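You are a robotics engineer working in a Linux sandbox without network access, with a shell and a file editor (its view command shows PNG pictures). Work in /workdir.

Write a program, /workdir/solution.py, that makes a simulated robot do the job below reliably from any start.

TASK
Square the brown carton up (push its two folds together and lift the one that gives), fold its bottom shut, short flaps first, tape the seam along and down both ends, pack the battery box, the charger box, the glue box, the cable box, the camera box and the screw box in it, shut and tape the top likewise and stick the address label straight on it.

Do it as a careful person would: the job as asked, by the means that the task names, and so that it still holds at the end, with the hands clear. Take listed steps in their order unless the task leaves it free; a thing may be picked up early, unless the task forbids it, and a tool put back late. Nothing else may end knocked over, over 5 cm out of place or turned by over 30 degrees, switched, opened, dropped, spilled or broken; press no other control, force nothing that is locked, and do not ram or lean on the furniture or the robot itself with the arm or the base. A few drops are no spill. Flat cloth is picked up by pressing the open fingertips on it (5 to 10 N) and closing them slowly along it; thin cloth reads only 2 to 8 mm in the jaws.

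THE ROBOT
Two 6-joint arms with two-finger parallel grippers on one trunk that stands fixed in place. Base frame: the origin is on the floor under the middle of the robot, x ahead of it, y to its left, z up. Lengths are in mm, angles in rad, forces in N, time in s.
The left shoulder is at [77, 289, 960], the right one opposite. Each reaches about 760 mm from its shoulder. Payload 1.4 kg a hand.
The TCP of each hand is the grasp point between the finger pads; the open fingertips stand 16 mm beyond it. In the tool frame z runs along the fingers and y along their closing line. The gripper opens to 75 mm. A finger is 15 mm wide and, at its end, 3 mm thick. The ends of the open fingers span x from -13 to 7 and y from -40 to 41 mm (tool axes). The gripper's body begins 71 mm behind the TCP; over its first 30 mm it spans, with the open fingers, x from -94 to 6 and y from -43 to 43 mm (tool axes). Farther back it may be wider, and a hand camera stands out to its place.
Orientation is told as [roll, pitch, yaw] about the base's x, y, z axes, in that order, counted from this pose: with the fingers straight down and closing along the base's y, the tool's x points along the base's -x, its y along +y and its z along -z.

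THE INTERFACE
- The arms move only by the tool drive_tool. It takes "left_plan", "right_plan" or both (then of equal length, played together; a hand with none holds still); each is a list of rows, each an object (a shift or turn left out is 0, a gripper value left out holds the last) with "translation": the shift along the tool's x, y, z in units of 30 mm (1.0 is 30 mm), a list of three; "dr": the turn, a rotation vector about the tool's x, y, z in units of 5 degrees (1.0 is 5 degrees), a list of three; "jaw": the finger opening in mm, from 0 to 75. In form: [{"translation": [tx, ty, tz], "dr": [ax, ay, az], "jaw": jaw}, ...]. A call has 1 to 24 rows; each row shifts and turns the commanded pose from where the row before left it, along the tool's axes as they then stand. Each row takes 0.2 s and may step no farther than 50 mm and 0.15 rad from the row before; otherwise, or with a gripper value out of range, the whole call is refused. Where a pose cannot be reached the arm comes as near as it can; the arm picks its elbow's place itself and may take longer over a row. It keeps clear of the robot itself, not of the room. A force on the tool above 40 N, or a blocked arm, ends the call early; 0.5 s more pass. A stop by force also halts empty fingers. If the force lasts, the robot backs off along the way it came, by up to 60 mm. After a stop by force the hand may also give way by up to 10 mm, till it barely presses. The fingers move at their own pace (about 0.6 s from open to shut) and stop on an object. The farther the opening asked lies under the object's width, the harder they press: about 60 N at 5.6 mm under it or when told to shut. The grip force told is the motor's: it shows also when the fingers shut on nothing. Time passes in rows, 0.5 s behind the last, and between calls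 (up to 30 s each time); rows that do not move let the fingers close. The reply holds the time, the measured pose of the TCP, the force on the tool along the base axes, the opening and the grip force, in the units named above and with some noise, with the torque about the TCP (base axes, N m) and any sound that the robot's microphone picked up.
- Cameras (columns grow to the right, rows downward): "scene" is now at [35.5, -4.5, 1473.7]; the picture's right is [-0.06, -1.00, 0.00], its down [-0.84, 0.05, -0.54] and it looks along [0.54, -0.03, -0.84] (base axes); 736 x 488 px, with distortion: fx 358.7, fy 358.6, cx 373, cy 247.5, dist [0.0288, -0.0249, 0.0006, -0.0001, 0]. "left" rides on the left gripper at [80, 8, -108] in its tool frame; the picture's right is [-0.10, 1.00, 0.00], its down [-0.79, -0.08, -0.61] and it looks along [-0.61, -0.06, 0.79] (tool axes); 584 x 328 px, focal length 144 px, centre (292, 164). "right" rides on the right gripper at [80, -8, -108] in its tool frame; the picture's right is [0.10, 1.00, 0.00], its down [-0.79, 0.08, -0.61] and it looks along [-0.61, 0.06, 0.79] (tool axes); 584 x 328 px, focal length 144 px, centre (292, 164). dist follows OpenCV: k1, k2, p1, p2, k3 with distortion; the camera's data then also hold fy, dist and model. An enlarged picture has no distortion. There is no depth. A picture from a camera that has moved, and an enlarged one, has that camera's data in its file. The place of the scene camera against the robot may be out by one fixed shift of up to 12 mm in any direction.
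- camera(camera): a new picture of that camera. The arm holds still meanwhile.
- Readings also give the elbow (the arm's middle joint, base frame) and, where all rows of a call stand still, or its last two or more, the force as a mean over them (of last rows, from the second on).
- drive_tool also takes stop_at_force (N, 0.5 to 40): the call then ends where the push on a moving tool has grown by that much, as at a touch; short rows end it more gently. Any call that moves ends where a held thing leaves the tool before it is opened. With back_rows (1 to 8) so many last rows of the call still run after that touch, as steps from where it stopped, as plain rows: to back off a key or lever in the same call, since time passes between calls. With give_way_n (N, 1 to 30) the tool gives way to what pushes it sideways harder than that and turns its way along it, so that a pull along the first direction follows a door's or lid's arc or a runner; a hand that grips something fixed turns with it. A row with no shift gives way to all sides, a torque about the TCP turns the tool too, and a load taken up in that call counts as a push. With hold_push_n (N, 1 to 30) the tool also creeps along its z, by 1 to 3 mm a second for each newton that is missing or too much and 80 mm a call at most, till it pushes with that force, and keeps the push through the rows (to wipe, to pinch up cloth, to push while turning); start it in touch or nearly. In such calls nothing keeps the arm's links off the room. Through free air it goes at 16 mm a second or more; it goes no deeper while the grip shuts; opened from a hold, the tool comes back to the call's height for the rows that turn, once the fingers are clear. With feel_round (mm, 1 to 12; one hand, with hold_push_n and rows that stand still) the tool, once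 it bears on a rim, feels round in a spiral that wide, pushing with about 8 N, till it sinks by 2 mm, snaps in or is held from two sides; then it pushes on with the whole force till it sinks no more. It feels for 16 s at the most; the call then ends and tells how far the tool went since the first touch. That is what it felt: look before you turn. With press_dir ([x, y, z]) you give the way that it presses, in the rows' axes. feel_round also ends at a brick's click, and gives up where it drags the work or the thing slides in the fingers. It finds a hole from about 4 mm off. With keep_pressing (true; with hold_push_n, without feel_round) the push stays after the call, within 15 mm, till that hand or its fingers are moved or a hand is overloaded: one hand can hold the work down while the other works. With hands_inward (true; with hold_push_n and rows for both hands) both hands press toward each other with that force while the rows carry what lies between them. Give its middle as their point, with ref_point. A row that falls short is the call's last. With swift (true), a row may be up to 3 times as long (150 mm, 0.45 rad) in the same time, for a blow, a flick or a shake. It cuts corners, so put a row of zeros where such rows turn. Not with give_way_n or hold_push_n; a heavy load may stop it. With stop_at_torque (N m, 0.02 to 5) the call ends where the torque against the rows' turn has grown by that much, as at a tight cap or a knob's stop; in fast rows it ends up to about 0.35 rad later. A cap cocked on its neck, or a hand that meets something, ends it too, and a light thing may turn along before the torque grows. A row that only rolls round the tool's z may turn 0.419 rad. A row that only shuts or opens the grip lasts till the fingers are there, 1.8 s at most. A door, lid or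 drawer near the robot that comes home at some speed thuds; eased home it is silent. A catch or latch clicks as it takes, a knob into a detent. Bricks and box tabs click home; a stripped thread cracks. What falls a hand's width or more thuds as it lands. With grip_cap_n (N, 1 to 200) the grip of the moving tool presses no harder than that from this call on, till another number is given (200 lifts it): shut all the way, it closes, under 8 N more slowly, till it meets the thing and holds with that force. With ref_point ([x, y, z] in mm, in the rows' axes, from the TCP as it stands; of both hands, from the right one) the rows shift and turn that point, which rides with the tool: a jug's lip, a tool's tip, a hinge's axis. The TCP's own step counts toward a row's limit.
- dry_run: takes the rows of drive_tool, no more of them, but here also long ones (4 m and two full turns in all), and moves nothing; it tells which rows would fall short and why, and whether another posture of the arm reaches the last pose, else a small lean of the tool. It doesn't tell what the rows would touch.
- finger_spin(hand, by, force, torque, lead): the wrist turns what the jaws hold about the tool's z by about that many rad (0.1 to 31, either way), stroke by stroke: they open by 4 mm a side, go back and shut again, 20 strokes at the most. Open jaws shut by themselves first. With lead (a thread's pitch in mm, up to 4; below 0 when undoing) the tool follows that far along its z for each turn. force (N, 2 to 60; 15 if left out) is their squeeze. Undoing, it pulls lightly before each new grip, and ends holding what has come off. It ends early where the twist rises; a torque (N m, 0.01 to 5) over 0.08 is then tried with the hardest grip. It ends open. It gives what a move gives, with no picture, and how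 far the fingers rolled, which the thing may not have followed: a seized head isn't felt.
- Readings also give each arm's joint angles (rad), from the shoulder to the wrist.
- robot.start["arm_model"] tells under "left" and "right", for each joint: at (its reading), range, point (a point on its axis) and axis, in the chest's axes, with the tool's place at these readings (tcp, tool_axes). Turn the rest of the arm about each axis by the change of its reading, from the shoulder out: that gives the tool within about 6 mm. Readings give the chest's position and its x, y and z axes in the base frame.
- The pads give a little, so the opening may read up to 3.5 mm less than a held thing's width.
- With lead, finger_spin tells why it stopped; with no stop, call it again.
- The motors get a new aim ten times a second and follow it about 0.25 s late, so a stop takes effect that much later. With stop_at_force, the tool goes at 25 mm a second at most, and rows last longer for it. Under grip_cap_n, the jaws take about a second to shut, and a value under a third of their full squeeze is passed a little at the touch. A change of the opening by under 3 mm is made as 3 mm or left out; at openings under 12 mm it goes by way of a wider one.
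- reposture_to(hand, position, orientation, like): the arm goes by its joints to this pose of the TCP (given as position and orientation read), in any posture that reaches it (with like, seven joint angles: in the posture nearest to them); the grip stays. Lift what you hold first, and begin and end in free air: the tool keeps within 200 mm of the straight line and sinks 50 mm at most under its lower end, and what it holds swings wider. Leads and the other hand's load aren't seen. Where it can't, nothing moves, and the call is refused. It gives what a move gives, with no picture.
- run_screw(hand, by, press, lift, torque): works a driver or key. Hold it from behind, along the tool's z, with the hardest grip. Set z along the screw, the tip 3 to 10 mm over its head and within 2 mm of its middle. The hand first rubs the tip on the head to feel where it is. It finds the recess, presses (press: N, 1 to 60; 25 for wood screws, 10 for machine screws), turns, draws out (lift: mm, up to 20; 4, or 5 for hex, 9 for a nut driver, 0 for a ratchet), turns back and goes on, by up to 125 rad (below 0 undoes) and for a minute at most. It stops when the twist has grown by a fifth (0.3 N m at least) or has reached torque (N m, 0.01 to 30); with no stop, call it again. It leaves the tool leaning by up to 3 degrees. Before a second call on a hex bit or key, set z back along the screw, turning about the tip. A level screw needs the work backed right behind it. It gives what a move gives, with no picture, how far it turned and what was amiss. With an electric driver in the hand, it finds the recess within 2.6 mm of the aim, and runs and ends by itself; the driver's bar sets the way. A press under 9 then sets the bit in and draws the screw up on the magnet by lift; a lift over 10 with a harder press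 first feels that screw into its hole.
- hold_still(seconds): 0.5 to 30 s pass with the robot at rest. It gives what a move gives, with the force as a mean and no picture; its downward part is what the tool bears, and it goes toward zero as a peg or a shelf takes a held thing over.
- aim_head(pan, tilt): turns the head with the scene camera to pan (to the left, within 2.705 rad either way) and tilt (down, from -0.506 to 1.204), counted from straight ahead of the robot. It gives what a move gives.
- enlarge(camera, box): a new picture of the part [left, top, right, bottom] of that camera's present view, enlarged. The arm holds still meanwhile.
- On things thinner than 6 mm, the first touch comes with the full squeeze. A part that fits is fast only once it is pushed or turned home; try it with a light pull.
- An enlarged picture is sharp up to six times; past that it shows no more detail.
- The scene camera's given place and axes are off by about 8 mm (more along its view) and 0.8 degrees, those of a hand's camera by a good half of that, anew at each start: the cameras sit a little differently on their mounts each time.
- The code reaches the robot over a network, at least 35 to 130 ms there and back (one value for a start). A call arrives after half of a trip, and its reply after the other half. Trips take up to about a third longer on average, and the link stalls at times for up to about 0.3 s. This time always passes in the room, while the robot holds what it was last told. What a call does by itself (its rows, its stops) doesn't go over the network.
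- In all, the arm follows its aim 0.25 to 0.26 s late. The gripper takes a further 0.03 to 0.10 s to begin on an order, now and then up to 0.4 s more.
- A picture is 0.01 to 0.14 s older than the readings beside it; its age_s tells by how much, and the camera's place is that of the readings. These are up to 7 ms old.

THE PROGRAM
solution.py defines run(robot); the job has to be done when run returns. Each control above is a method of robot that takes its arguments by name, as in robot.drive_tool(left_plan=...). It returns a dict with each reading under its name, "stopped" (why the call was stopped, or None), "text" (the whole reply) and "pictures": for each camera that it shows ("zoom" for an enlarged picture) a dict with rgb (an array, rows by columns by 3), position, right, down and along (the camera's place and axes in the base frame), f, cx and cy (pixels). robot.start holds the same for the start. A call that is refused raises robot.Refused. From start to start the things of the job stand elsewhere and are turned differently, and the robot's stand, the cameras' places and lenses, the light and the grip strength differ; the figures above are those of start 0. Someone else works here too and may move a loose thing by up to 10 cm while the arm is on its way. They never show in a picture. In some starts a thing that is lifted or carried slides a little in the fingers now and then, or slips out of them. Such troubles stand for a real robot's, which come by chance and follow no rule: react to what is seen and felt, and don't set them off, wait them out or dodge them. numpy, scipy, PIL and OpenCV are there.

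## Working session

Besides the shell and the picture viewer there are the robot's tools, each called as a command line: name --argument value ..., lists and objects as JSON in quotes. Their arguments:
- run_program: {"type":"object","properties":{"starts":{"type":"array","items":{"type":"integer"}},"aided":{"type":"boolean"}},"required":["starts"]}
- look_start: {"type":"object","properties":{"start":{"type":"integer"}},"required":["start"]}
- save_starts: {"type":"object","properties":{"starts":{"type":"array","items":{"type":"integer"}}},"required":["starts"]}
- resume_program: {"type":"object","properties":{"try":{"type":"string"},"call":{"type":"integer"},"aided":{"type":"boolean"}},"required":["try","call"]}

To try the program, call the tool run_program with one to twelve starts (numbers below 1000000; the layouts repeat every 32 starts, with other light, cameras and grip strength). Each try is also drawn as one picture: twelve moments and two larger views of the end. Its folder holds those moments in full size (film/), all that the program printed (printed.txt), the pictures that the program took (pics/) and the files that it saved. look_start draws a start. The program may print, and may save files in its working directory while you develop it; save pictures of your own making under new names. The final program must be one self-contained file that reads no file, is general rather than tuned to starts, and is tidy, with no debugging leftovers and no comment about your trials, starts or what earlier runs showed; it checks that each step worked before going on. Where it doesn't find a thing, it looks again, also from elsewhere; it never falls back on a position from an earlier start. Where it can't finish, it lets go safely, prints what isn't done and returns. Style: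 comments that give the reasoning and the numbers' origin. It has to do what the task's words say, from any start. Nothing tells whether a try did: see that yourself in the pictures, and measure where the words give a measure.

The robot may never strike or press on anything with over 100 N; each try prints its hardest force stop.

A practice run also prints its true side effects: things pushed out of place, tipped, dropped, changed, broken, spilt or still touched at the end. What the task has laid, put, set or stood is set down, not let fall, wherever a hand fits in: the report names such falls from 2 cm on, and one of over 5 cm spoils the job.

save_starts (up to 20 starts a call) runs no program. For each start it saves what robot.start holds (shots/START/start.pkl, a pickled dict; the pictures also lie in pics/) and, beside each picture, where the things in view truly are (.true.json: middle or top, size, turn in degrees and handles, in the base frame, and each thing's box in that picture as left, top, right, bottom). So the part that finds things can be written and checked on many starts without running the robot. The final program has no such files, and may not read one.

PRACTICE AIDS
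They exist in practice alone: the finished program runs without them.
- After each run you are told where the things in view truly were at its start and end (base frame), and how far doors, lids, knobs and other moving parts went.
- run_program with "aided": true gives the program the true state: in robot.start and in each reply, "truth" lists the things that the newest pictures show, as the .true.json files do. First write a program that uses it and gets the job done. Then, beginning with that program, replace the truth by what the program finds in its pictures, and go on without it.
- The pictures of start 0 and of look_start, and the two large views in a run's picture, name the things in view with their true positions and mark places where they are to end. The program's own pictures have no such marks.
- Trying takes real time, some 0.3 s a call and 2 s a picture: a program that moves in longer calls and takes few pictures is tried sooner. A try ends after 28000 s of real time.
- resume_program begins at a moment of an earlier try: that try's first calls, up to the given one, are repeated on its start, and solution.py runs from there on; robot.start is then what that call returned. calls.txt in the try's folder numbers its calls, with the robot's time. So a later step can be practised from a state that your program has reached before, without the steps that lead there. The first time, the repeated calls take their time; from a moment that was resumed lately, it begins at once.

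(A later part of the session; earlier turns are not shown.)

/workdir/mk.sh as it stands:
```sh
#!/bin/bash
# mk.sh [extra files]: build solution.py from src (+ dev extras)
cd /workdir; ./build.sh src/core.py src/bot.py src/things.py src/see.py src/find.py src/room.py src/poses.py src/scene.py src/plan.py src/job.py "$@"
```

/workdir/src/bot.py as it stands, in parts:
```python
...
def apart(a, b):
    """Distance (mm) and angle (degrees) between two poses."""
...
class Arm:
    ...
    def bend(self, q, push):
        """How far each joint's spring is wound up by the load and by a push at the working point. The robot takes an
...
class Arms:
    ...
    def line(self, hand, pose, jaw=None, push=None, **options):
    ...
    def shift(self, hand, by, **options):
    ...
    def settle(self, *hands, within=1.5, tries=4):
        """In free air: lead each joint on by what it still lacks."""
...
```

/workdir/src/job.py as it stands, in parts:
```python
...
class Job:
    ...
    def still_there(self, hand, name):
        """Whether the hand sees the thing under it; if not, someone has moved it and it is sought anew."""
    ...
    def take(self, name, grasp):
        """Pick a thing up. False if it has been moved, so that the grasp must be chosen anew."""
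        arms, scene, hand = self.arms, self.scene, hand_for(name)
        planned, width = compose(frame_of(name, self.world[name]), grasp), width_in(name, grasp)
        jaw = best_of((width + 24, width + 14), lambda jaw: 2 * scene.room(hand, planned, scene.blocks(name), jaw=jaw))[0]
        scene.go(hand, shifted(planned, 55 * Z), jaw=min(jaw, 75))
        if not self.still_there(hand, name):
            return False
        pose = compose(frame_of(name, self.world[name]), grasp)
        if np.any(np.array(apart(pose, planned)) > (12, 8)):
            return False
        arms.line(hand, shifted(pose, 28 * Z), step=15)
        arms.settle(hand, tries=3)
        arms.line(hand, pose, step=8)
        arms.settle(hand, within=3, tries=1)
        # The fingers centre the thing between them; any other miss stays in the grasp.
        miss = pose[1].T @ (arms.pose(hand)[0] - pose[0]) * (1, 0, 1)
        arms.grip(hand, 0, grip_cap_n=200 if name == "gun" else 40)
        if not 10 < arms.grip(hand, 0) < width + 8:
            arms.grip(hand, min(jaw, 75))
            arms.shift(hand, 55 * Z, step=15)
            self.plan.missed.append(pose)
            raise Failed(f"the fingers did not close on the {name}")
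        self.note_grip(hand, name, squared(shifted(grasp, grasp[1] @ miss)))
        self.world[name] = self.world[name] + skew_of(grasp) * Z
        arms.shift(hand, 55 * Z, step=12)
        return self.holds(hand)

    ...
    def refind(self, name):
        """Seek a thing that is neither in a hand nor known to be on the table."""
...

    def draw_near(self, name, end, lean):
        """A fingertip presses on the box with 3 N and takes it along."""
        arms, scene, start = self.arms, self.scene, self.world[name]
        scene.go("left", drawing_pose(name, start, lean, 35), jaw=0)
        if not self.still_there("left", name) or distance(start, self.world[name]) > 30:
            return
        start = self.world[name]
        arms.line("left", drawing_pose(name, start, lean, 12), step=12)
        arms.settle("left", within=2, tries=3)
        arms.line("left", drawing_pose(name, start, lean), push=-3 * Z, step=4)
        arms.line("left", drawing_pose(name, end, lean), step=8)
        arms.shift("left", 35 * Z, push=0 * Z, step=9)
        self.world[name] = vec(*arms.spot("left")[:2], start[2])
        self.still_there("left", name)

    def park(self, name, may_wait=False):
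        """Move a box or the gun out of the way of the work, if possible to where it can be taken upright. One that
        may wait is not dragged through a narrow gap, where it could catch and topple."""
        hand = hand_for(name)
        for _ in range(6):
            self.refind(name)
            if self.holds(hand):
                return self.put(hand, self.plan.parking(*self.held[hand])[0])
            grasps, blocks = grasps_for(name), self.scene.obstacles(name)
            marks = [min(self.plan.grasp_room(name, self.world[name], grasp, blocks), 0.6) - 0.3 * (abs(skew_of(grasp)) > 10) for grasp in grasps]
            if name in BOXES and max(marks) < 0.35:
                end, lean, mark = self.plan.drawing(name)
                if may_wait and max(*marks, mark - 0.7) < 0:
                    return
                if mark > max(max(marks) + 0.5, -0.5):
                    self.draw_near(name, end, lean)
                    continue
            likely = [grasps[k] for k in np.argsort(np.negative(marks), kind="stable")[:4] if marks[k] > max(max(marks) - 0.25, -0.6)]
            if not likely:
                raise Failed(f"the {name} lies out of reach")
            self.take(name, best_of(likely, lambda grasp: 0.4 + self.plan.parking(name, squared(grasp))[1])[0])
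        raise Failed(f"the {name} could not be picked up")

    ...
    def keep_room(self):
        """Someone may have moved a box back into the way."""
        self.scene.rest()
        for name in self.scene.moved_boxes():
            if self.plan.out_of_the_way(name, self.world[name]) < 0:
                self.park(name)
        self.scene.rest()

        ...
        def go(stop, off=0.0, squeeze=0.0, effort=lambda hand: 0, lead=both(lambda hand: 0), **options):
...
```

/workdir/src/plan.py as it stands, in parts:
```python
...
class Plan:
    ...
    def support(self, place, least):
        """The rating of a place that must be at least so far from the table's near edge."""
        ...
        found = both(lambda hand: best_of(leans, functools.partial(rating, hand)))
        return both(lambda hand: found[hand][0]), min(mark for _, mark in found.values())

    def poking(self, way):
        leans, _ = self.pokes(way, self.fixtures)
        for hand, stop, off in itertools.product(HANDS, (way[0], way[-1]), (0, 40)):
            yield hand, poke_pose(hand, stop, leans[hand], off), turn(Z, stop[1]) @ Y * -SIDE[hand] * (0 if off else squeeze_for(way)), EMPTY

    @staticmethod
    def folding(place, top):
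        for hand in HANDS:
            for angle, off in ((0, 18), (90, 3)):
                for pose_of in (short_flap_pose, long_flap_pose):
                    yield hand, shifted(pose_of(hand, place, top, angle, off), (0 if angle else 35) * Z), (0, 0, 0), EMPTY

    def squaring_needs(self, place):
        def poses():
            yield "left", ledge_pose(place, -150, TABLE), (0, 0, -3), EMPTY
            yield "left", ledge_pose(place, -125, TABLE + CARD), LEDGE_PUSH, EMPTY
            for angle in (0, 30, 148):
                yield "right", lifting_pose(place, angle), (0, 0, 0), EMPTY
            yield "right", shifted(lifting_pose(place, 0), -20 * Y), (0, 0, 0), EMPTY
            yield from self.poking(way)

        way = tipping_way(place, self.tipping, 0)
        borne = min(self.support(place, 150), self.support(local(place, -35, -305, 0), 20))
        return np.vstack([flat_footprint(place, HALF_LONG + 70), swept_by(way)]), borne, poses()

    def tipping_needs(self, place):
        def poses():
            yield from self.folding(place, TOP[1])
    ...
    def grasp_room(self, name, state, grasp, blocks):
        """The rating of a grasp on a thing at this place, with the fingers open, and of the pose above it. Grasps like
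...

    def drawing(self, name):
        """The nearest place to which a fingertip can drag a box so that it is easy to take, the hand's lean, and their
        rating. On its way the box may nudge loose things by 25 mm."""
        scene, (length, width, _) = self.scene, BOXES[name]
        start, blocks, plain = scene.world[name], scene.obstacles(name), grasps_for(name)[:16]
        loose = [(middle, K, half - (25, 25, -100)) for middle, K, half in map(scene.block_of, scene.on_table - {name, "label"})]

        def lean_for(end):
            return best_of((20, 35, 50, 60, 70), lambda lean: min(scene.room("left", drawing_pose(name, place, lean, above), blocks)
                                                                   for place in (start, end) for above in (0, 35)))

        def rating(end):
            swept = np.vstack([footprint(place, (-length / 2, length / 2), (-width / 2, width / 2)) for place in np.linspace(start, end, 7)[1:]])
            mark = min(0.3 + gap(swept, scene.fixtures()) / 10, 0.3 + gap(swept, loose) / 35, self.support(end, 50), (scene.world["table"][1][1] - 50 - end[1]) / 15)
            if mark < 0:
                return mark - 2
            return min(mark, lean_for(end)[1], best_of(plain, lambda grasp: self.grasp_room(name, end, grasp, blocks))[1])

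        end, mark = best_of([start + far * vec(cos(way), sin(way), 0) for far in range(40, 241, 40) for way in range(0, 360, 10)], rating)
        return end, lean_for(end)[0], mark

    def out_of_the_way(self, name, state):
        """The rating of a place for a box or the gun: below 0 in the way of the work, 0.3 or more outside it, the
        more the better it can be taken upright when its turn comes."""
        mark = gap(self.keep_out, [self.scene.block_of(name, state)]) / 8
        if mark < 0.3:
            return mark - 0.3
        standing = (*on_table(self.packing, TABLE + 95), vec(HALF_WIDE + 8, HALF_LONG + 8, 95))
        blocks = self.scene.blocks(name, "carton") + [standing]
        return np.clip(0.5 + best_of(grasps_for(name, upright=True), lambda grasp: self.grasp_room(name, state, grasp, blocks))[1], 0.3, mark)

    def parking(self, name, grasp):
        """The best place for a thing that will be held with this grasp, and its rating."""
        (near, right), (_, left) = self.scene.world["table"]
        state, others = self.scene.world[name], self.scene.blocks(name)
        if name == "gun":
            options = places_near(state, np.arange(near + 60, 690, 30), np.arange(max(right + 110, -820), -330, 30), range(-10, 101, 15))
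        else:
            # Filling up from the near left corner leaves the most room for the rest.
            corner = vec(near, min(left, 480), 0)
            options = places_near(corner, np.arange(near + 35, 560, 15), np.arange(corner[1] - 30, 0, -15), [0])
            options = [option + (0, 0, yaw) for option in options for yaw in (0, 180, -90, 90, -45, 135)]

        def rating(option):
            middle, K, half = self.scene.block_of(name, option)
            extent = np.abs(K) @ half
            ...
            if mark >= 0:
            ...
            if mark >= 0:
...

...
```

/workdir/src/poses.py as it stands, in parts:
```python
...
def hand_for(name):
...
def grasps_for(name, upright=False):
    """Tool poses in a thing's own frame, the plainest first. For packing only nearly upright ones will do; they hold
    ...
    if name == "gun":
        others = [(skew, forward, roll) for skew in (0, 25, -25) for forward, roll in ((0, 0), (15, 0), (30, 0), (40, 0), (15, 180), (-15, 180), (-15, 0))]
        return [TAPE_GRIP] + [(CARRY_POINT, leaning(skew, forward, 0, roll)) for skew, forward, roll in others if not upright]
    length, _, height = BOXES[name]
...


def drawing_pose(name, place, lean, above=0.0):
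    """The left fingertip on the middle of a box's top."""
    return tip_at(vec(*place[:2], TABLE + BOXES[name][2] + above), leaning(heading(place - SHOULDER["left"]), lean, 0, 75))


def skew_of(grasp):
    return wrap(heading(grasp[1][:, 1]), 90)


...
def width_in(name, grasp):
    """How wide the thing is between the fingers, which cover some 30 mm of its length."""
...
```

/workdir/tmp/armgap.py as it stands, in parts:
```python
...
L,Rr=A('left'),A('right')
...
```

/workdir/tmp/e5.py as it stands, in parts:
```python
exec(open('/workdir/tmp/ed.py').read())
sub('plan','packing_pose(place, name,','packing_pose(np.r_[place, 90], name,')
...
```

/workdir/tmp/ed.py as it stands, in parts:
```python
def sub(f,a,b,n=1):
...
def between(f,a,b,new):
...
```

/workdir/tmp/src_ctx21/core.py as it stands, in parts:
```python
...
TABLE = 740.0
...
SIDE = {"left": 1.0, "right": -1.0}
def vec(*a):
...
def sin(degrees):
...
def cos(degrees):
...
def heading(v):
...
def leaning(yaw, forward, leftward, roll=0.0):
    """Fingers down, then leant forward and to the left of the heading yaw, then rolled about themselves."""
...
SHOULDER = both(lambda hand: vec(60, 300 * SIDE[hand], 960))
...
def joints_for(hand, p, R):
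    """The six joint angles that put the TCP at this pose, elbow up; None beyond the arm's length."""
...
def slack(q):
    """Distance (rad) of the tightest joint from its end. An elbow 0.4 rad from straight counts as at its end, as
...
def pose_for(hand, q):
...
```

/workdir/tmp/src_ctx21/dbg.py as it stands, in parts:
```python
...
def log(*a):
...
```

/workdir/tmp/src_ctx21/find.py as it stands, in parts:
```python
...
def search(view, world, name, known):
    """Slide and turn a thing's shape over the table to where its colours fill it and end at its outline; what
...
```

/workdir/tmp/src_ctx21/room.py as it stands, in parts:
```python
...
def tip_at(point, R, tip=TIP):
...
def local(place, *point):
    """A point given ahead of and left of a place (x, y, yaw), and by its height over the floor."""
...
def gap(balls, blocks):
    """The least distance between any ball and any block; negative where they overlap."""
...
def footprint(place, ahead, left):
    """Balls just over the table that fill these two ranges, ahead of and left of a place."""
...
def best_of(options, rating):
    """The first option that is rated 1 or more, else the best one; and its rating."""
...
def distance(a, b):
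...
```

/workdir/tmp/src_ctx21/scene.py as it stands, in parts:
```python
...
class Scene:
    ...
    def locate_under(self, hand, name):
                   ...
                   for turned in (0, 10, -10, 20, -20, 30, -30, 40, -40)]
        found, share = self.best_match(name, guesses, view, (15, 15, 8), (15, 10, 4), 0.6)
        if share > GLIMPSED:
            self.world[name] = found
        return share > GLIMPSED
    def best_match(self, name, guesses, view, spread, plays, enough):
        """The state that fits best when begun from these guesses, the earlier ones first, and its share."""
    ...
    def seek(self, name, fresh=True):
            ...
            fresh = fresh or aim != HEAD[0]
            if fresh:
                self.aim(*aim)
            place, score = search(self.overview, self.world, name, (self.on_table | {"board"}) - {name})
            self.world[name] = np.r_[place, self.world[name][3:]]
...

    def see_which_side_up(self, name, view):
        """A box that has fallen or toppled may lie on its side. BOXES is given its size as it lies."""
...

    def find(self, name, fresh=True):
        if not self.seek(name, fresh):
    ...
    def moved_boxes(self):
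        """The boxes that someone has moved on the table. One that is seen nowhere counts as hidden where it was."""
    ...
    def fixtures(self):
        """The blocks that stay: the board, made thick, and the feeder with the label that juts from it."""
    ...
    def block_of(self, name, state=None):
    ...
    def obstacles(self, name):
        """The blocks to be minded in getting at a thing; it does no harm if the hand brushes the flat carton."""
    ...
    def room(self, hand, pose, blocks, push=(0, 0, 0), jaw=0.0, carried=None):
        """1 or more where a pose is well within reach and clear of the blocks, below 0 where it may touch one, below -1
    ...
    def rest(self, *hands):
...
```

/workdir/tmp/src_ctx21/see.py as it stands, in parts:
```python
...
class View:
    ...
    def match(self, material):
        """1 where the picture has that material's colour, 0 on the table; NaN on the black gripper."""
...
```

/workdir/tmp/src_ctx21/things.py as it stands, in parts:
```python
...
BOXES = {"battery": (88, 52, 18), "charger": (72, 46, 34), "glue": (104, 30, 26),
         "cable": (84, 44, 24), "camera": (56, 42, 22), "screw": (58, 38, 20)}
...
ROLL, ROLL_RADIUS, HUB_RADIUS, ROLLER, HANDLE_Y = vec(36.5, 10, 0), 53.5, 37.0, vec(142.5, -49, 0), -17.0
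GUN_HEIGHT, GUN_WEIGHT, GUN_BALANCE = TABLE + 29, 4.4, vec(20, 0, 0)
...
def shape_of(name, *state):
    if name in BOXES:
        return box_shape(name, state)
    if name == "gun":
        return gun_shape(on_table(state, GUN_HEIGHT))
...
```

```bash
cd /workdir && cat tmp/x_f.py; sed -n 70,110p src/dbg.py; cat > tmp/e1.py <<'E'
exec(open('/workdir/tmp/ed.py').read())
between('poses','def drawing_pose','def skew_of','''def drawing_pose(name, place, lean, above=0.0):
    """A fingertip on the middle of a box's top, or of the gun's roll."""
    hand = hand_for(name)
    spot = local(place, *ROLL[:2], GUN_HEIGHT + 24.5) if name == "gun" else local(place, 0, 0, TABLE + BOXES[name][2])
    return tip_at(spot + above * Z, leaning(heading(spot - SHOULDER[hand]), lean, 0, 75 * SIDE[hand]))


''')
between('plan','    def drawing(self','    def out_of_the_way','''    def drawing(self, name):
        """The nearest place to which a fingertip can drag a thing so that it is easy to take, the hand's lean, and their
        rating. On its way the thing may nudge loose ones by 25 mm."""
        scene, (_, right), (_, left) = self.scene, *self.scene.world["table"]
        start, blocks, plain = scene.world[name], scene.obstacles(name), grasps_for(name)[:16]
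        loose = [(middle, K, half - (25, 25, -100)) for middle, K, half in map(scene.block_of, scene.on_table - {name, "label"})]
        half = scene.block_of(name)[2]

        def lean_for(end):
            return best_of((20, 35, 50, 60, 70), lambda lean: min(scene.room(hand_for(name), drawing_pose(name, place, lean, above), blocks)
                                                                   for place in (start, end) for above in (0, 35)))

        def rating(end):
            swept = np.vstack([footprint(place, (-half[0], half[0]), (-half[1], half[1])) for place in np.linspace(start, end, 7)[1:]])
            mark = min(0.3 + gap(swept, scene.fixtures()) / 10, 0.3 + gap(swept, loose) / 35, self.support(end, 50),
                       (min(left - end[1], end[1] - right) - 50) / 15)
            if mark < 0:
                return mark - 2
            return min(mark, lean_for(end)[1], best_of(plain, lambda grasp: self.grasp_room(name, end, grasp, blocks))[1])

        end, mark = best_of([start + far * vec(cos(way), sin(way), 0) for far in range(40, 281, 40) for way in range(0, 360, 10)], rating)
        return end, lean_for(end)[0], mark

''')
between('job','    def draw_near','    def park','''    def draw_near(self, name, end, lean):
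        """A fingertip presses on the thing and takes it along; 3 N do for a box."""
        arms, scene, hand, start = self.arms, self.scene, hand_for(name), self.world[name]
        scene.go(hand, drawing_pose(name, start, lean, 35), jaw=0)
        if not self.still_there(hand, name) or distance(start, self.world[name]) > 30:
            return
        start = self.world[name]
        arms.line(hand, drawing_pose(name, start, lean, 12), step=12)
        arms.settle(hand, within=2, tries=3)
        arms.line(hand, drawing_pose(name, start, lean), push=-(3 + GUN_WEIGHT * (name == "gun")) * Z, step=4)
        arms.line(hand, drawing_pose(name, end, lean), step=8)
        arms.shift(hand, 35 * Z, push=0 * Z, step=9)
        self.world[name] = vec(*end[:2], start[2])
        self.still_there(hand, name)

''')
sub('job','''            if name in BOXES and max(marks) < 0.35:''','''            if max(marks) < (-0.3 if name == "gun" else 0.35):''')
sub('job','''        """Someone may have moved a box back into the way."""
        self.scene.rest()
        for name in self.scene.moved_boxes():
''','''        """Someone may have moved a box back into the way, and the gun may have slipped out there."""
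        lost = ["gun"] * ("gun" not in self.scene.on_table)
        self.scene.rest()
        self.refind("gun")
        for name in lost + self.scene.moved_boxes():
''')
sub('job','''        if np.any(np.array(apart(pose, planned)) > (12, 8)):''','''        if np.any(np.array(apart(pose, planned)) > (12, 8)) or width_in(name, grasp) != width:''')
sub('poses','''for forward, roll in ((0, 0), (15, 0), (30, 0), (40, 0), (15, 180), (-15, 180), (-15, 0))]''','''
                  for forward, roll in ((0, 0), (15, 0), (30, 0), (40, 0), (15, 180), (-15, 180), (-15, 0), (-30, 180))]''')
sub('poses','''for skew in (0, 25, -25) 
''','''for skew in (0, 25, -25)
''')
sub('scene','''        found, share = self.best_match(name, guesses, view, (15, 15, 8), (15, 10, 4), 0.6)
''','''        found, share = self.either_side_up(name, lambda: self.best_match(name, guesses, view, (15, 15, 8), (15, 10, 4), 0.6))
''')
sub('scene','''                if name in BOXES:
                    self.see_which_side_up(name, view)
''','''                if fresh:
                    self.either_side_up(name, lambda: self.best_match(name, [self.world[name]], view, (25, 25, 12), (40, 10, 4), 1))
''')
between('scene','    def see_which_side_up','    def find(','''    @staticmethod
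    def either_side_up(name, match):
        """The result of a match. A box that has fallen or toppled may lie on its side: if that fits clearly better,
        BOXES is given its size as it lies."""
        found, share = match()
        if name in BOXES and share < 0.8:
            length, width, height = BOXES[name]
            BOXES[name] = length, height, width
            toppled = match()
            if toppled[1] > max(share + 0.15, 0.6):
                return toppled
            BOXES[name] = length, width, height
        return found, share

''')
E
python3 tmp/e1.py; grep -n '^BOXES' -A3 src/things.py; grep -n 'SEEN, \|GLIMPSED *=' src/*.py | head -3
```

```text
_st2=Job.steps
def steps(self):
    s=_st2(self); self.arms.start_afresh(); return s
Job.steps=steps
        try: return f(self, *a, **k)
        except Exception as e:
            log('EXC', name, repr(e)); raise
        finally: NOW['depth'] -= 1
    return g
for _n in ('look_round make_room take put park keep_room slide_flat hold_ledge square_once carry draw_near fold_short_flaps crease_long_flaps see_gun_in_hand shut_long_flaps lay_tape tape pack '
           'centre_in_carton take_label stick_label return_gun back_off').split():
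    if hasattr(Job, _n): setattr(Job, _n, traced(_n, getattr(Job, _n)))
STOP_AFTER = None
_attempt = Job.attempt
def attempt(self, name, step):
    log('=====', name)
    REC['states'].append((NOW['n'], name, pickle.dumps((self.world, {h: vars(a) for h, a in self.arms.arm.items()}, self.scene.on_table, self.scene.feeder, self.scene.grey,
                                                        self.held, self.packed, self.gun_home, self.plan and {k: v for k, v in vars(self.plan).items() if k != 'scene'}))))
    try: ok = _attempt(self, name, step)
    except Exception:
        log(traceback.format_exc()); print(traceback.format_exc()[-700:]); ok = False
    if name == 'look round' and ok:
        REC['world'] = copy.deepcopy(self.world); p = self.plan
        log('PLAN', p.tipping, p.taping, p.packing, p.squaring, 'table', self.world['table'].ravel(), 'board', self.world['board'])
        for k in ('carton', 'gun', 'label', *BOXES): log(k, self.world[k][:3], true_of(k))
    pickle.dump(REC, open('rec.pkl', 'wb'))
    return ok and name != STOP_AFTER
Job.attempt = attempt
OLDS = None
_steps = Job.steps
def steps(self):
    s = _steps(self)
    if not OLDS: return s
    OLD = min(OLDS, key=lambda o: abs(o[0] - self.robot.start['t']))
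    import base64
    world, arm, self.scene.on_table, self.scene.feeder, self.scene.grey, self.held, self.packed, self.gun_home, plan = pickle.loads(base64.b64decode(OLD[2]))
    self.world.update(world); self.plan = Plan.__new__(Plan); vars(self.plan).update(plan, scene=self.scene)
    for h in HANDS:
        vars(self.arms.arm[h]).update(arm[h]); log(h, 'off', apart(self.arms.pose(h), self.arms.goal(h)))
    self.scene.aim(*HEAD[0])
    return s[[name for name, _ in s].index(OLD[1]):]
Job.steps = steps
_run = run
def run(robot):
    _run(Spy(robot))
7:BOXES = {"battery": (88, 52, 18), "charger": (72, 46, 34), "glue": (104, 30, 26),
8-         "cable": (84, 44, 24), "camera": (56, 42, 22), "screw": (58, 38, 20)}
9-# The carton: half its inner length and width, half a wall's height, flap length and card thickness.
10-HALF_LONG, HALF_WIDE, HALF_HIGH, FLAP, CARD = 120.0, 85.0, 51.0, 86.0, 3.6
src/scene.py:15:SEEN, GLIMPSED = 0.5, 0.4
```

```bash
cd /workdir && ./rs.sh "123_start1057" "tape the top" tmp/x_f.py
```

```text
/workdir/runs/123_start1057 call 634 t 1112.0
```

resume_program --try "runs/123_start1057" --call 687

```text
start 1057: the program ran to its end; ended at 1491 s after 197 calls; force stops 0; side effects: none; picture: runs/124_start1057/film.png
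truly, at the start (base frame, mm): brown carton middle [491.0, -140.0, 742.0], turned -61.0 degrees; battery box middle [402.0, 78.0, 749.0], turned 52.0 degrees; brown carton inside top [452.0, -162.0, 828.0], turned -61.0 degrees; charger box middle [456.0, 178.0, 757.0], turned 19.0 degrees; glue box middle [615.0, 361.0, 753.0], turned -123.0 degrees; cable box middle [556.0, 81.0, 752.0], turned 32.0 degrees; camera box middle [611.0, 178.0, 751.0], turned -4.0 degrees; screw box middle [400.0, 266.0, 750.0], turned 7.0 degrees; address label middle [737.0, 103.0, 815.0], turned -84.0 degrees; brown carton left bottom flap middle [395.0, -153.0, 749.0], turned to 0.0 degrees (shut 90.0, open 0.0); brown carton front bottom flap middle [408.0, -185.0, 742.0], turned to 0.0 degrees (shut 90.0, open 0.0); brown carton left wall middle [474.0, -109.0, 749.0], turned to 2.0 degrees (shut 90.0, open 0.0); brown carton left top flap middle [553.0, -66.0, 749.0], turned to 0.0 degrees (shut 90.0, open 0.0); brown carton front top flap middle [573.0, -95.0, 742.0], turned to 0.0 degrees (shut 90.0, open 0.0); brown carton back bottom flap middle [490.0, -334.0, 752.0], turned to 0.0 degrees (shut 90.0, open 0.0)
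truly, at the end (base frame, mm): brown carton middle [500.0, -38.0, 792.0], turned -46.0 degrees; address label middle [412.0, -133.0, 845.0], turned -135.0 degrees
truly, parts that move: brown carton left bottom flap turns from 90 (shut) to 0 (open) degrees: 0 at the start, -0.2 to 160.1 on the way, 89.7 at the end; brown carton front bottom flap turns from 90 (shut) to 0 (open) degrees: 0 at the start, -0.1 to 90.6 on the way, 90 at the end; brown carton left wall turns from 90 (shut) to 0 (open) degrees: 2 at the start, 2 to 135 on the way, 89.8 at the end; brown carton left top flap turns from 90 (shut) to 0 (open) degrees: 0 at the start, 0 to 158.9 on the way, 93.9 at the end; brown carton front top flap turns from 90 (shut) to 0 (open) degrees: 0 at the start, -1.3 to 90.5 on the way, 90.4 at the end; brown carton back bottom flap turns from 90 (shut) to 0 (open) degrees: 0 at the start, 0 to 90.6 on the way, 90 at the end; brown carton back wall turns from 90 (shut) to 0 (open) degrees: 178 at the start, 45 to 178 on the way, 90.2 at the end; brown carton back top flap turns from 90 (shut) to 0 (open) degrees: 0 at the start, -1.3 to 90.5 on the way, 90.3 at the end
tape the top: a move was cut short (stopped in row 3 (right hand): the arm was blocked (hand on something outside); the commanded pose is now the measured one)
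The parcel is packed, taped and labelled.
```

```bash
cd /workdir && grep -v 'FIT carton\|FIT gun 0.[0-3]' runs/124_start1057/log.txt | head -64 | cut -c1-150; grep -B12 -A3 -m1 'was blocked' runs/124_start1057/log.txt | cut -c1-150
```

```text
[  0    0] left off (4.03731621329058, 0.11373758913456938)
[  0    0] right off (1.7423116347574865, 0.14684177557078376)
[  4 1194] ===== tape the top
[  4 1194] > tape
[  8 1196]  > take gun
[  9 1200]   m15 r:[ 385 -694  810] lag[ 0  1 -2] P[0 0 0] w46 
[ 11 1204]   m15 r:[ 152 -543  986] lag[ 0  1 -2] P[0 0 0] w0 
[ 14 1205]   FIT gun 0.67 [14] [ 736.8 -489.8  113. ] | true None
[ 14 1205]   FIT gun 0.67 [14] [ 736.8 -489.8  113. ] | true None
[ 14 1205]  > park gun
[ 14 1205]   > draw_near gun [ 511.3 -407.7  113. ] 50
[ 15 1212]    m20 r:[ 713 -463  827] lag[1 3 2] P[0 0 0] w0 
[ 16 1212]    FIT gun 0.89 [16] [ 741.7 -490.7  117. ] | true None
[ 17 1213]    m2 r:[ 715 -466  806] lag[ 2  3 -1] P[0 0 0] w0 
[ 18 1214]    m1 r:[ 715 -465  804] lag[1 2 1] P[0 0 0] w0 
[ 19 1214]    m1 r:[ 718 -463  807] lag[-1  1 -1] P[0 0 0] w0 
[ 22 1218]    m3 r:[ 720 -465  802] lag[0 0 0] P[0 0 0] w0 
[ 22 1218]    EXC draw_near Failed('a move was cut short (stopped in row 3 (right hand): the arm was blocked (hand on something outside); the commande
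[ 22 1218]   EXC park Failed('a move was cut short (stopped in row 3 (right hand): the arm was blocked (hand on something outside); the commanded pose
[ 22 1218]  EXC tape Failed('a move was cut short (stopped in row 3 (right hand): the arm was blocked (hand on something outside); the commanded pose 
[ 22 1218] > back_off
[ 23 1219]  m3 l:[152 543 988] lag[0 0 0] P[0 0 0] w0 r:[ 719 -466  801] lag[0 1 1] P[0 0 0] w0 
[ 24 1220]  m1 l:[152 543 988] lag[0 0 0] P[0 0 0] w0 
[ 25 1222]  m6 r:[ 694 -459  857] lag[-1  1  2] P[0 0 0] w0 
[ 25 1222] > tape
[ 26 1226]  m19 r:[ 151 -541  982] lag[ 0 -1  2] P[0 0 0] w0 
[ 27 1226]  > park gun
[ 27 1226]   > draw_near gun [ 516.1 -408.6  117. ] 50
[ 28 1232]    m20 r:[ 716 -458  831] lag[ 0 -5 -2] P[0 0 0] w0 
[ 29 1232]    FIT gun 0.88 [29] [ 741.6 -491.2  117.1] | true None
[ 30 1233]    m2 r:[ 716 -460  808] lag[ 0 -4 -2] P[0 0 0] w0 
[ 31 1234]    m1 r:[ 713 -462  798] lag[ 3 -2  8] P[0 0 0] w0 
[ 32 1235]    m1 r:[ 716 -465  803] lag[0 2 2] P[0 0 0] w0 
[ 33 1235]    m1 r:[ 716 -461  804] lag[ 0 -2  2] P[0 0 0] w0 
[ 34 1237]    m4 r:[ 715 -459  795] lag[ 1 -4 -1] P[ 0  0 -7] w0 
[ 35 1242]    m24 r:[ 532 -399  788] lag[-42  18   5] P[ 0  0 -7] w0 
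[ 36 1244]    m6 r:[ 484 -381  787] lag[6 1 6] P[ 0  0 -7] w0 
[ 37 1246]    m4 r:[ 493 -380  830] lag[-2 -1 -1] P[0 0 0] w0 
[ 38 1246]    FIT gun 0.88 [38] [ 551.9 -430.1  103.6] | true None
[ 38 1246]   > take gun
[ 39 1250]    m19 r:[ 593 -505  815] lag[-2  2 -3] P[0 0 0] w61 
[ 40 1250]    FIT gun 0.92 [40] [ 552.3 -432.9  103.1] | true None
[ 41 1251]    m2 r:[ 589 -505  781] lag[2 0 4] P[0 0 0] w61 
[ 42 1252]    m1 r:[ 587 -505  779] lag[ 4 -1  6] P[0 0 0] w61 
[ 43 1253]    m1 r:[ 589 -504  784] lag[ 2 -2  1] P[0 0 0] w61 
[ 44 1254]    m1 r:[ 593 -507  786] lag[-2  1 -1] P[0 0 0] w61 
[ 45 1255]    m4 r:[ 593 -509  762] lag[-2  3 -5] P[0 0 0] w61 
[ 46 1256]    m1 r:[ 595 -507  762] lag[-4  2 -5] P[0 0 0] w61 
[ 47 1257]    m1 r:[ 594 -507  760] lag[-2  1 -3] P[0 0 0] w22 
[ 48 1258]    m1 r:[ 594 -507  760] lag[-3  1 -3] P[0 0 0] w22 
[ 49 1259]    m5 r:[ 596 -508  813] lag[-4  2 -1] P[0 0 0] w22 
[ 49 1259]   > put right [ 399. -506.   95.]
[ 50 1262]    m9 r:[ 422 -588  816] lag[2 1 1] P[0 0 0] w22 
[ 51 1263]    m4 r:[ 423 -588  777] lag[ 2  1 -2] P[0 0 0] w22 
[ 52 1264]    m1 r:[ 424 -588  776] lag[ 1  0 -1] P[0 0 0] w22 
[ 53 1265]    m4 r:[ 424 -588  760] lag[1 0 0] P[0 0 0] w22 
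[ 54 1266]    m1 r:[ 425 -589  757] lag[0 1 2] P[0 0 0] w38 
[ 55 1268]    m5 r:[ 423 -588  817] lag[2 0 3] P[0 0 0] w38 
[ 56 1268]    FIT gun 0.77 [56] [ 401.2 -508.3   94.2] | true None
[ 56 1268]  > take gun
[ 57 1270]   m8 r:[ 422 -566  809] lag[ 0  1 -1] P[0 0 0] w45 
[ 58 1270]   FIT gun 0.77 [58] [ 400.2 -508.    94.3] | true None
[ 59 1272]   m2 r:[ 420 -566  782] lag[ 1  1 -1] P[0 0 0] w45 
[ 60 1272]   m1 r:[ 421 -563  780] lag[ 1 -1  1] P[0 0 0] w45 
[ 10 1200]   FIT gun 0.00 [10] [ 427.9 -632.3  -20.8] | true None
[ 11 1204]   m15 r:[ 152 -543  986] lag[ 0  1 -2] P[0 0 0] w0 
[ 14 1205]   FIT gun 0.67 [14] [ 736.8 -489.8  113. ] | true None
[ 14 1205]   FIT gun 0.67 [14] [ 736.8 -489.8  113. ] | true None
[ 14 1205]  > park gun
[ 14 1205]   > draw_near gun [ 511.3 -407.7  113. ] 50
[ 15 1212]    m20 r:[ 713 -463  827] lag[1 3 2] P[0 0 0] w0 
[ 16 1212]    FIT gun 0.89 [16] [ 741.7 -490.7  117. ] | true None
[ 17 1213]    m2 r:[ 715 -466  806] lag[ 2  3 -1] P[0 0 0] w0 
[ 18 1214]    m1 r:[ 715 -465  804] lag[1 2 1] P[0 0 0] w0 
[ 19 1214]    m1 r:[ 718 -463  807] lag[-1  1 -1] P[0 0 0] w0 
[ 22 1218]    m3 r:[ 720 -465  802] lag[0 0 0] P[0 0 0] w0 
[ 22 1218]    EXC draw_near Failed('a move was cut short (stopped in row 3 (right hand): the arm was blocked (hand on something outside); the commande
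[ 22 1218]   EXC park Failed('a move was cut short (stopped in row 3 (right hand): the arm was blocked (hand on something outside); the commanded pose
[ 22 1218]  EXC tape Failed('a move was cut short (stopped in row 3 (right hand): the arm was blocked (hand on something outside); the commanded pose 
[ 22 1218] > back_off
```

```bash
cd /workdir && cat > tmp/t1.py <<'E'
exec(open('/workdir/tmp/armgap.py').read().split('for place,slip')[0])
for lean in (35,50,60,70):
  for place in ((741.7,-490.7,117),(516,-408,117)):
    p=drawing_pose('gun',vec(*place),lean); q=joints_for('right',*p)
    if q is None: print(lean,None); continue
    b=Rr.bend(q,-7.4*Z); print(lean,place,np.round(q*100),np.round(b*100),round(slack(q),2),round(slack(q+b),2),np.round(apart(p,pose_for('right',q+b))))
E
python3 -W ignore tmp/t1.py; sed -n 1,200p runs/124_start1057/calls.txt | grep -n '' | sed -n '705,709p' | head; grep -l 'was blocked' runs/1[012]*/log.txt | tr '\n' ' '; grep -h 'was blocked' runs/*/log.txt | grep -o 'blocked ([^)]*)' | sort | uniq -c
```

```text
35 None
35 (516, -408, 117) [  -7.   45.  221.  -12.  164. -121.] [ 0.  4.  3. 10. -3.  2.] 0.84 0.82 [52. 10.]
50 (741.7, -490.7, 117) [ -17.  113.  111.    3.  163. -126.] [-0.  5.  3. 12. -2.  2.] 0.38 0.42 [78. 12.]
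50 (516, -408, 117) [  -5.   48.  245.  -66.  167. -123.] [ 0.  4.  3. 14. -3.  2.] 0.6 0.57 [61. 12.]
60 (741.7, -490.7, 117) [ -17.  111.  133.  -34.  164. -127.] [ 0.  5.  3. 13. -2.  2.] 0.64 0.68 [78. 12.]
60 (516, -408, 117) [  -5.   60.  256. -107.  169. -124.] [ 0.  4.  2. 16. -2.  3.] 0.47 0.47 [64. 12.]
70 (741.7, -490.7, 117) [ -17.  115.  144.  -67.  164. -128.] [ 0.  5.  3. 14. -1.  2.] 0.78 0.8 [78. 12.]
70 (516, -408, 117) [  -4.   80.  260. -148.  171. -126.] [ 0.  4.  2. 17. -2.  3.] 0.05 0.22 [64. 13.]
runs/100_start31/log.txt runs/108_start5/log.txt runs/109_start5/log.txt runs/111_start1/log.txt runs/124_start1057/log.txt      39 blocked (hand on something outside)
      1 blocked (hand on the other arm)
      3 blocked (hand on the robot's body)
```

```bash
cd /workdir && cat > tmp/e1.py <<'E'
exec(open('/workdir/tmp/ed.py').read())
sub('job','''push=-(3 + GUN_WEIGHT * (name == "gun")) * Z''','''push=-(6 if name == "gun" else 3) * Z''')
sub('job','''"""A fingertip presses on the thing and takes it along; 3 N do for a box."""''','''"""A fingertip presses on the thing, the harder the heavier it is, and takes it along."""''')
E
python3 tmp/e1.py; n=$(grep -n '===== stick' runs/123_start1058/log.txt | cut -d: -f1) && sed -n "$n,\$p" runs/123_start1058/log.txt | grep -v 'FIT carton' | head -78 | cut -c1-120; grep -n -A9 '^def label_pose' src/poses.py; grep -n 'LABEL_GRIP.*=\|LABEL_HEIGHT.*=\|LABEL_STIFF.*=' -B2 src/*.py | cut -c1-200
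```

```text
[673 1221] ===== stick the label on
[673 1221] > stick_label
[673 1221]  > take_label
[675 1221]   FIT label 1.00 [675] [748.9 215.3  -2.5 815. ] | true None
[676 1227]   m24 l:[656 282 840] lag[ -2 -62   5] P[0 0 0] w24 
[677 1228]   m2 l:[650 218 845] lag[4 1 0] P[0 0 0] w24 
[678 1228]   FIT label 0.98 [678] [746.3 214.9  -2.2 809.5] | true None
[679 1230]   m4 l:[666 217 810] lag[ 5  0 -1] P[0 0 0] w24 
[680 1231]   m1 l:[673 215 814] lag[-2  3 -5] P[0 0 0] w24 
[681 1232]   m1 l:[667 217 805] lag[5 1 4] P[0 0 0] w24 
[682 1232]   m1 l:[672 220 809] lag[ 0 -2  1] P[0 0 0] w24 
[683 1233]   m1 l:[671 216 809] lag[0 2 1] P[0 0 0] w24 
[684 1235]   m5 l:[701 217 811] lag[ 1 -1 -1] P[0 0 0] w24 
[685 1236]   m2 l:[699 217 810] lag[2 0 5] P[0 0 0] w24 
[686 1237]   m1 l:[700 217 812] lag[ 2 -1  3] P[0 0 0] w0 
[687 1242]   m24 l:[608 217 942] lag[-7  4 13] P[0 0 0] w0 
[688 1243]   m2 l:[602 218 956] lag[-1  3 -1] P[0 0 0] w0 
[689 1243]   FIT label 1.00 [689] [746.4 214.4  -2.3 811.7] | true None
[689 1243]   EXC take_label Failed('the label has stayed on its feeder')
[689 1243]  EXC stick_label Failed('the label has stayed on its feeder')
[689 1243] > back_off
[690 1245]  m3 l:[602 215 956] lag[0 3 1] P[0 0 0] w0 r:[ 150 -540  983] lag[ 1 -1  2] P[0 0 0] w0 
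[691 1246]  m5 l:[ 568  216 1000] lag[ 0  3 -1] P[0 0 0] w0 
[692 1247]  m1 r:[ 150 -540  983] lag[ 1 -1  2] P[0 0 0] w0 
[692 1247] > stick_label
[692 1247]  > take_label
[693 1253]   m24 l:[184 562 964] lag[-32 -20  20] P[0 0 0] w0 
[694 1254]   m2 l:[149 542 983] lag[3 1 1] P[0 0 0] w0 
[696 1254]   FIT label 1.00 [696] [748.9 215.3  -2.5 815. ] | true None
[697 1260]   m24 l:[656 280 840] lag[ -2 -61   5] P[0 0 0] w24 
[698 1261]   m2 l:[648 216 844] lag[6 3 1] P[0 0 0] w24 
[699 1261]   FIT label 1.00 [699] [745.7 214.9  -2.2 808.2] | true None
[700 1262]   m4 l:[665 217 809] lag[ 5  1 -1] P[0 0 0] w24 
[701 1263]   m1 l:[671 214 810] lag[ 0  3 -1] P[0 0 0] w24 
[702 1264]   m1 l:[671 216 807] lag[-1  1  1] P[0 0 0] w24 
[703 1265]   m1 l:[664 219 800] lag[ 7 -1  8] P[0 0 0] w24 
[704 1265]   m1 l:[670 217 809] lag[0 1 0] P[0 0 0] w24 
[705 1267]   m5 l:[700 217 810] lag[ 1  0 -1] P[0 0 0] w24 
[706 1268]   m1 l:[700 217 807] lag[0 0 1] P[0 0 0] w24 
[707 1269]   m2 l:[700 217 809] lag[1 0 5] P[0 0 0] w24 
[708 1270]   m1 l:[700 217 812] lag[1 0 2] P[0 0 0] w0 
[709 1275]   m24 l:[608 216 943] lag[-7  4 11] P[0 0 0] w0 
[710 1276]   m2 l:[602 216 957] lag[-1  4 -3] P[0 0 0] w0 
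[711 1276]   FIT label 1.00 [711] [746.3 213.5  -2.3 811.4] | true None
[711 1276]   EXC take_label Failed('the label has stayed on its feeder')
[711 1276]  EXC stick_label Failed('the label has stayed on its feeder')
[711 1276] > back_off
[712 1278]  m3 l:[603 214 958] lag[-1  2 -2] P[0 0 0] w0 r:[ 149 -538  981] lag[ 1 -2  2] P[0 0 0] w0 
[713 1279]  m5 l:[ 568  213 1003] lag[ 0  5 -5] P[0 0 0] w0 
[714 1280]  m1 r:[ 149 -538  981] lag[ 1 -2  2] P[0 0 0] w0 
[714 1280] > stick_label
[714 1280]  > take_label
[715 1286]   m24 l:[184 563 965] lag[-32 -21  19] P[0 0 0] w0 
[716 1286]   m2 l:[150 542 983] lag[2 0 1] P[0 0 0] w0 
[718 1286]   FIT label 1.00 [718] [748.9 215.3  -2.5 815. ] | true None
[719 1292]   m24 l:[657 281 840] lag[ -3 -61   5] P[0 0 0] w24 
[720 1294]   m2 l:[650 217 844] lag[4 2 1] P[0 0 0] w24 
[721 1294]   FIT label 0.98 [721] [746.1 214.3  -2.3 809.5] | true None
[722 1295]   m4 l:[666 216 808] lag[5 1 1] P[0 0 0] w24 
[723 1296]   m1 l:[671 214 812] lag[ 0  3 -3] P[0 0 0] w24 
[724 1297]   m1 l:[671 216 809] lag[0 1 1] P[0 0 0] w24 
[725 1298]   m5 l:[701 216 813] lag[ 0  0 -3] P[0 0 0] w24 
[726 1299]   m1 l:[701 216 806] lag[0 0 3] P[0 0 0] w24 
[727 1300]   m1 l:[694 219 798] lag[ 7 -3 12] P[0 0 0] w24 
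[728 1301]   m2 l:[695 219 806] lag[ 6 -3  9] P[0 0 0] w24 
[729 1302]   m1 l:[695 219 804] lag[ 6 -3 11] P[0 0 0] w0 
[730 1307]   m24 l:[602 219 936] lag[-1  1 19] P[0 0 0] w0 
[731 1308]   m2 l:[596 220 948] lag[5 0 7] P[0 0 0] w0 
[732 1308]   FIT label 1.00 [732] [746.1 215.2  -2.3 810.5] | true None
[732 1308]   EXC take_label Failed('the label has stayed on its feeder')
[732 1308]  EXC stick_label Failed('the label has stayed on its feeder')
[732 1308] > back_off
[733 1310]  m3 l:[590 219 941] lag[6 1 7] P[0 0 0] w0 r:[ 148 -536  980] lag[ 1 -2  1] P[0 0 0] w0 
[734 1311]  m5 l:[557 221 985] lag[5 0 5] P[0 0 0] w0 
[735 1312]  m1 r:[ 148 -536  980] lag[ 1 -2  1] P[0 0 0] w0 
[735 1312] > stick_label
[735 1312]  > take_label
[736 1318]   m24 l:[182 562 964] lag[-31 -19  20] P[0 0 0] w0 
156:def label_pose(place, along, height, roll, skew, lean=55):
157-    """One left finger over the label and one under it, pitched about its short side; skew brings the arm in from the left."""
158-    return tip_at(local(place, along, 0, height), turn(Z, place[2]) @ turn(Y, 90 - lean) @ leaning(skew, 90, 0, roll))
159-
160-
161-def label_spot(place):
162-    """On the near long flap, long side along the seam, as the board shows it."""
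163-    return vec(*local(place, -42, 0, 0)[:2], place[2] - 90)
164-
165-
src/job.py-759-        arms.line("left", pose(-75, 0), step=12)
src/job.py-760-        arms.settle("left")
src/job.py:761:        arms.line("left", pose(LABEL_GRIP, 0), step=6)
--
src/job.py-763-        # The label will slant as the fingers do: they rise first, so that they do not dig it into the feeder.
src/job.py-764-        rise = LABEL_STIFF * cos(grasp[2])
src/job.py:765:        arms.line("left", pose(LABEL_GRIP, rise), step=3)
src/job.py-766-        arms.grip("left", 0)
src/job.py:767:        arms.follow({"left": [pose(LABEL_GRIP - back, rise + up) for back, up in ((10, 8), (30, 25), (60, 60), (100, 140))]}, step=7)
--
src/plan.py-146-        label, carton = self.scene.world["label"], (*on_table(place, MIDDLE[3]), vec(HALF_WIDE, HALF_LONG, HALF_HIGH) + CARD)
src/plan.py-147-        return best_of([(roll, skew, lean) for lean in (78, 70, 60) for skew in (0, -18, -35, 18) for roll in (90, -90)], lambda grasp: min(
src/plan.py:148:            0.45 if grasp[2] < 70 else 1, *(self.scene.room("left", label_pose(label, along, LABEL_HEIGHT, *grasp), [carton], jaw=26) for along in (-95, LABEL_GRIP)),
--
src/scene.py-23-        self.world = {key: np.zeros(len(spread)) for key, spread in ERRORS.items()}
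src/scene.py-24-        self.world.update({name: np.zeros(3) for name in ("gun", *BOXES)}, slip=np.zeros(6),
src/scene.py:25:                          label=vec(0, 0, 0, LABEL_HEIGHT), carton=vec(0, 0, 0, FLAT, *[0] * 9))
--
src/things.py-18-BOARD, BOARD_LEAN = (420.0, 297.0), 25.0
src/things.py-19-# The label juts 22 mm from its feeder. The fingertips take the first 12, and it stays straight for 26 beyond them.
src/things.py:20:LABEL, LABEL_HEIGHT, LABEL_GRIP, LABEL_STIFF = (114.0, 76.0), 815.0, -45.0, 26.0
```

```bash
cd /workdir && n=$(grep -n '===== stick' runs/123_start1058/log.txt | cut -d: -f1) && sed -n "$n,\$p" runs/123_start1058/log.txt | grep -v 'FIT carton' | sed -n 79,96p | cut -c1-120;  n=$(grep -n '===== stick' runs/121_start1036/log.txt | cut -d: -f1) && sed -n "$n,\$p" runs/121_start1036/log.txt | grep 'FIT label\|w0 $\|EXC take' | head -14 | cut -c1-100; grep -n 'truly.*label' /dev/null; python3 -W ignore tmp/rf.py 123_start1058:678 123_start1058:689
```

```text
[737 1319]   m2 l:[149 542 982] lag[3 1 2] P[0 0 0] w0 
[739 1319]   FIT label 1.00 [739] [748.9 215.4  -2.5 815. ] | true None
[740 1324]   m24 l:[656 282 840] lag[ -2 -62   5] P[0 0 0] w24 
[741 1326]   m2 l:[648 217 845] lag[6 2 0] P[0 0 0] w24 
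[742 1326]   FIT label 0.98 [742] [745.9 215.1  -2.2 808.6] | true None
[743 1327]   m4 l:[665 217 809] lag[6 1 0] P[0 0 0] w24 
[744 1328]   m1 l:[672 214 811] lag[-1  3 -2] P[0 0 0] w24 
[745 1329]   m1 l:[664 219 798] lag[ 7 -1 10] P[0 0 0] w24 
[746 1330]   m1 l:[670 219 808] lag[ 1 -1  1] P[0 0 0] w24 
[747 1330]   m1 l:[673 215 812] lag[-2  3 -3] P[0 0 0] w24 
[748 1332]   m5 l:[703 216 816] lag[-2  1 -8] P[0 0 0] w24 
[749 1333]   m1 l:[700 216 805] lag[1 1 4] P[0 0 0] w24 
[750 1334]   m1 l:[700 216 806] lag[1 0 2] P[0 0 0] w24 
[751 1335]   m2 l:[702 217 815] lag[-1  0 -1] P[0 0 0] w24 
[752 1336]   m1 l:[702 217 816] lag[-1  0 -2] P[0 0 0] w0 
[753 1341]   m24 l:[608 216 946] lag[-7  5  8] P[0 0 0] w0 
[754 1342]   m2 l:[602 216 959] lag[-1  5 -5] P[0 0 0] w0 
[755 1342]   FIT label 0.00 [755] [745.9 215.1  -2.2 808.6] | true None
[711 1248]   FIT label 1.00 [711] [616.7  86.4 -10.3 815. ] | true None
[713 1254]   FIT label 0.77 [713] [614.9  86.3 -10.4 809.5] | true None
[722 1263]   m1 l:[563  94 813] lag[7 0 2] P[0 0 0] w0 
[723 1268]   m24 l:[470 109 937] lag[ 2  4 18] P[0 0 0] w0 
[724 1269]   m2 l:[464 111 948] lag[8 2 7] P[0 0 0] w0 
[725 1269]   FIT label 1.00 [725] [614.6  89.1 -10.5 809.5] | true None
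[725 1269]   EXC take_label Failed('the label has stayed on its feeder')
[726 1270]  m3 l:[456 111 942] lag[8 0 6] P[0 0 0] w0 r:[ 148 -541  992] lag[ 2 -1 -3] P[0 0 0] w0 
[727 1272]  m5 l:[432 134 985] lag[8 2 5] P[0 0 0] w0 
[728 1273]  m1 r:[ 148 -541  992] lag[ 2 -1 -3] P[0 0 0] w0 
[729 1277]   m18 l:[146 542 981] lag[5 1 3] P[0 0 0] w0 
[731 1277]   FIT label 1.00 [731] [616.8  86.4 -10.3 815. ] | true None
[733 1283]   FIT label 0.77 [733] [614.9  86.4 -10.4 809.7] | true None
[739 1289]   m1 l:[566  95 815] lag[ 5 -1  0] P[0 0 0] w0 
123_start1058:678 ['label'] 0.98 was 0.98 [array([746.3, 214.9,  -2.2, 809.5])]
123_start1058:689 ['label'] 1.00 was 1.00 [array([746.4, 214.4,  -2.3, 811.7])]
```

View /workdir/tmp/t.png

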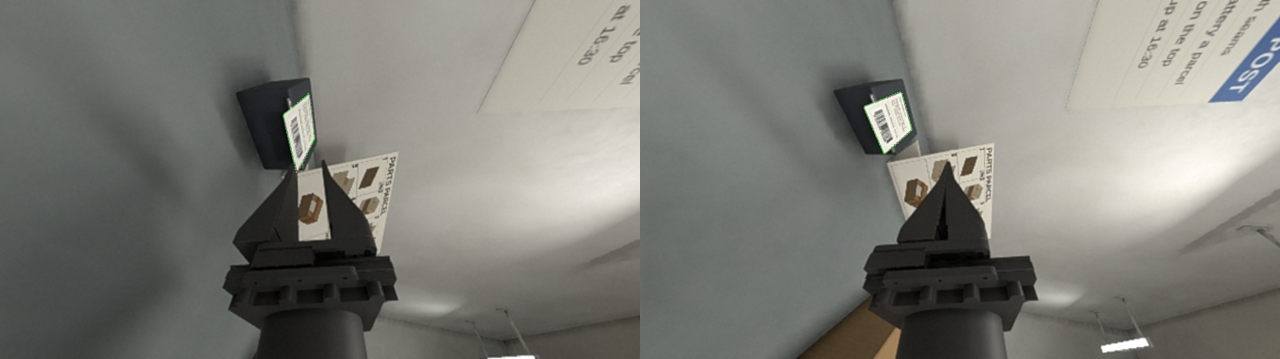

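```bash
cd /workdir && cat > tmp/labstat.py <<'E'
import glob,re,numpy as np
rows=[]
for d in sorted(glob.glob('/workdir/runs/1[012]*')):
    try: L=open(d+'/log.txt').read().split('\n')
    except: continue
    for i,l in enumerate(L):
        if '> take_label' in l:
            seg=[]
            for x in L[i+1:]:
                if '> take_label' in x or '=====' in x: break
                seg.append(x)
            fits=[k for k,x in enumerate(seg) if 'FIT label' in x]
            g=[k for k,x in enumerate(seg) if re.search(r' m1 l:.* w0 $',x) and len(fits)>1 and k>fits[1]]
            if not g: continue
            st=np.array(re.findall(r'\[([^\]]*)\]',seg[fits[1]])[2].split(),float); s0=np.array(re.findall(r'\[([^\]]*)\]',seg[fits[0]])[2].split(),float)
            p=np.array(re.findall(r'l:\[([^\]]*)\]',seg[g[0]])[0].split(),float); a=np.radians(st[2]); dd=p[:2]-st[:2]
            depth=57+dd@[np.cos(a),np.sin(a)]; ok=not any('stayed' in x for x in seg)
            rows.append((ok,round(depth),round(p[2]-st[3]),round(st[3]-815),round((st[:2]-s0[:2])@[np.cos(a),np.sin(a)]),d.split('/')[-1]))
print('fail',[r[1:] for r in rows if not r[0]])
ok=np.array([r[1:5] for r in rows if r[0]]); print(len(ok),'depth',np.percentile(ok[:,0],[0,10,50,90,100]),'dz',np.percentile(ok[:,1],[0,10,50,90,100]),'h',np.percentile(ok[:,2],[0,10,50,90,100]),'shift',np.percentile(ok[:,3],[0,10,50,90,100]))
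print(sorted(map(tuple,ok.tolist()))[:12])
E
python3 tmp/labstat.py
```

```text
fail [(5, 4, -6, -2, '121_start1036'), (11, 2, -6, -3, '123_start1058'), (11, 4, -7, -3, '123_start1058'), (6, -6, -6, -3, '123_start1058')]
57 depth [ 6.  9. 12. 13. 15.] dz [ 0.  6.  9. 11. 12.] h [-7. -5. -2. -1.  1.] shift [-6. -4. -2. -1.  0.]
[(6, 0, -3, -2), (6, 8, -4, -2), (7, 5, -5, -2), (7, 6, -1, -5), (9, 9, -1, -4), (9, 10, -2, 0), (9, 12, 0, -6), (10, 7, -7, -3), (10, 7, -2, 0), (10, 9, -3, -2), (10, 9, -1, -2), (10, 10, -3, -3)]
```

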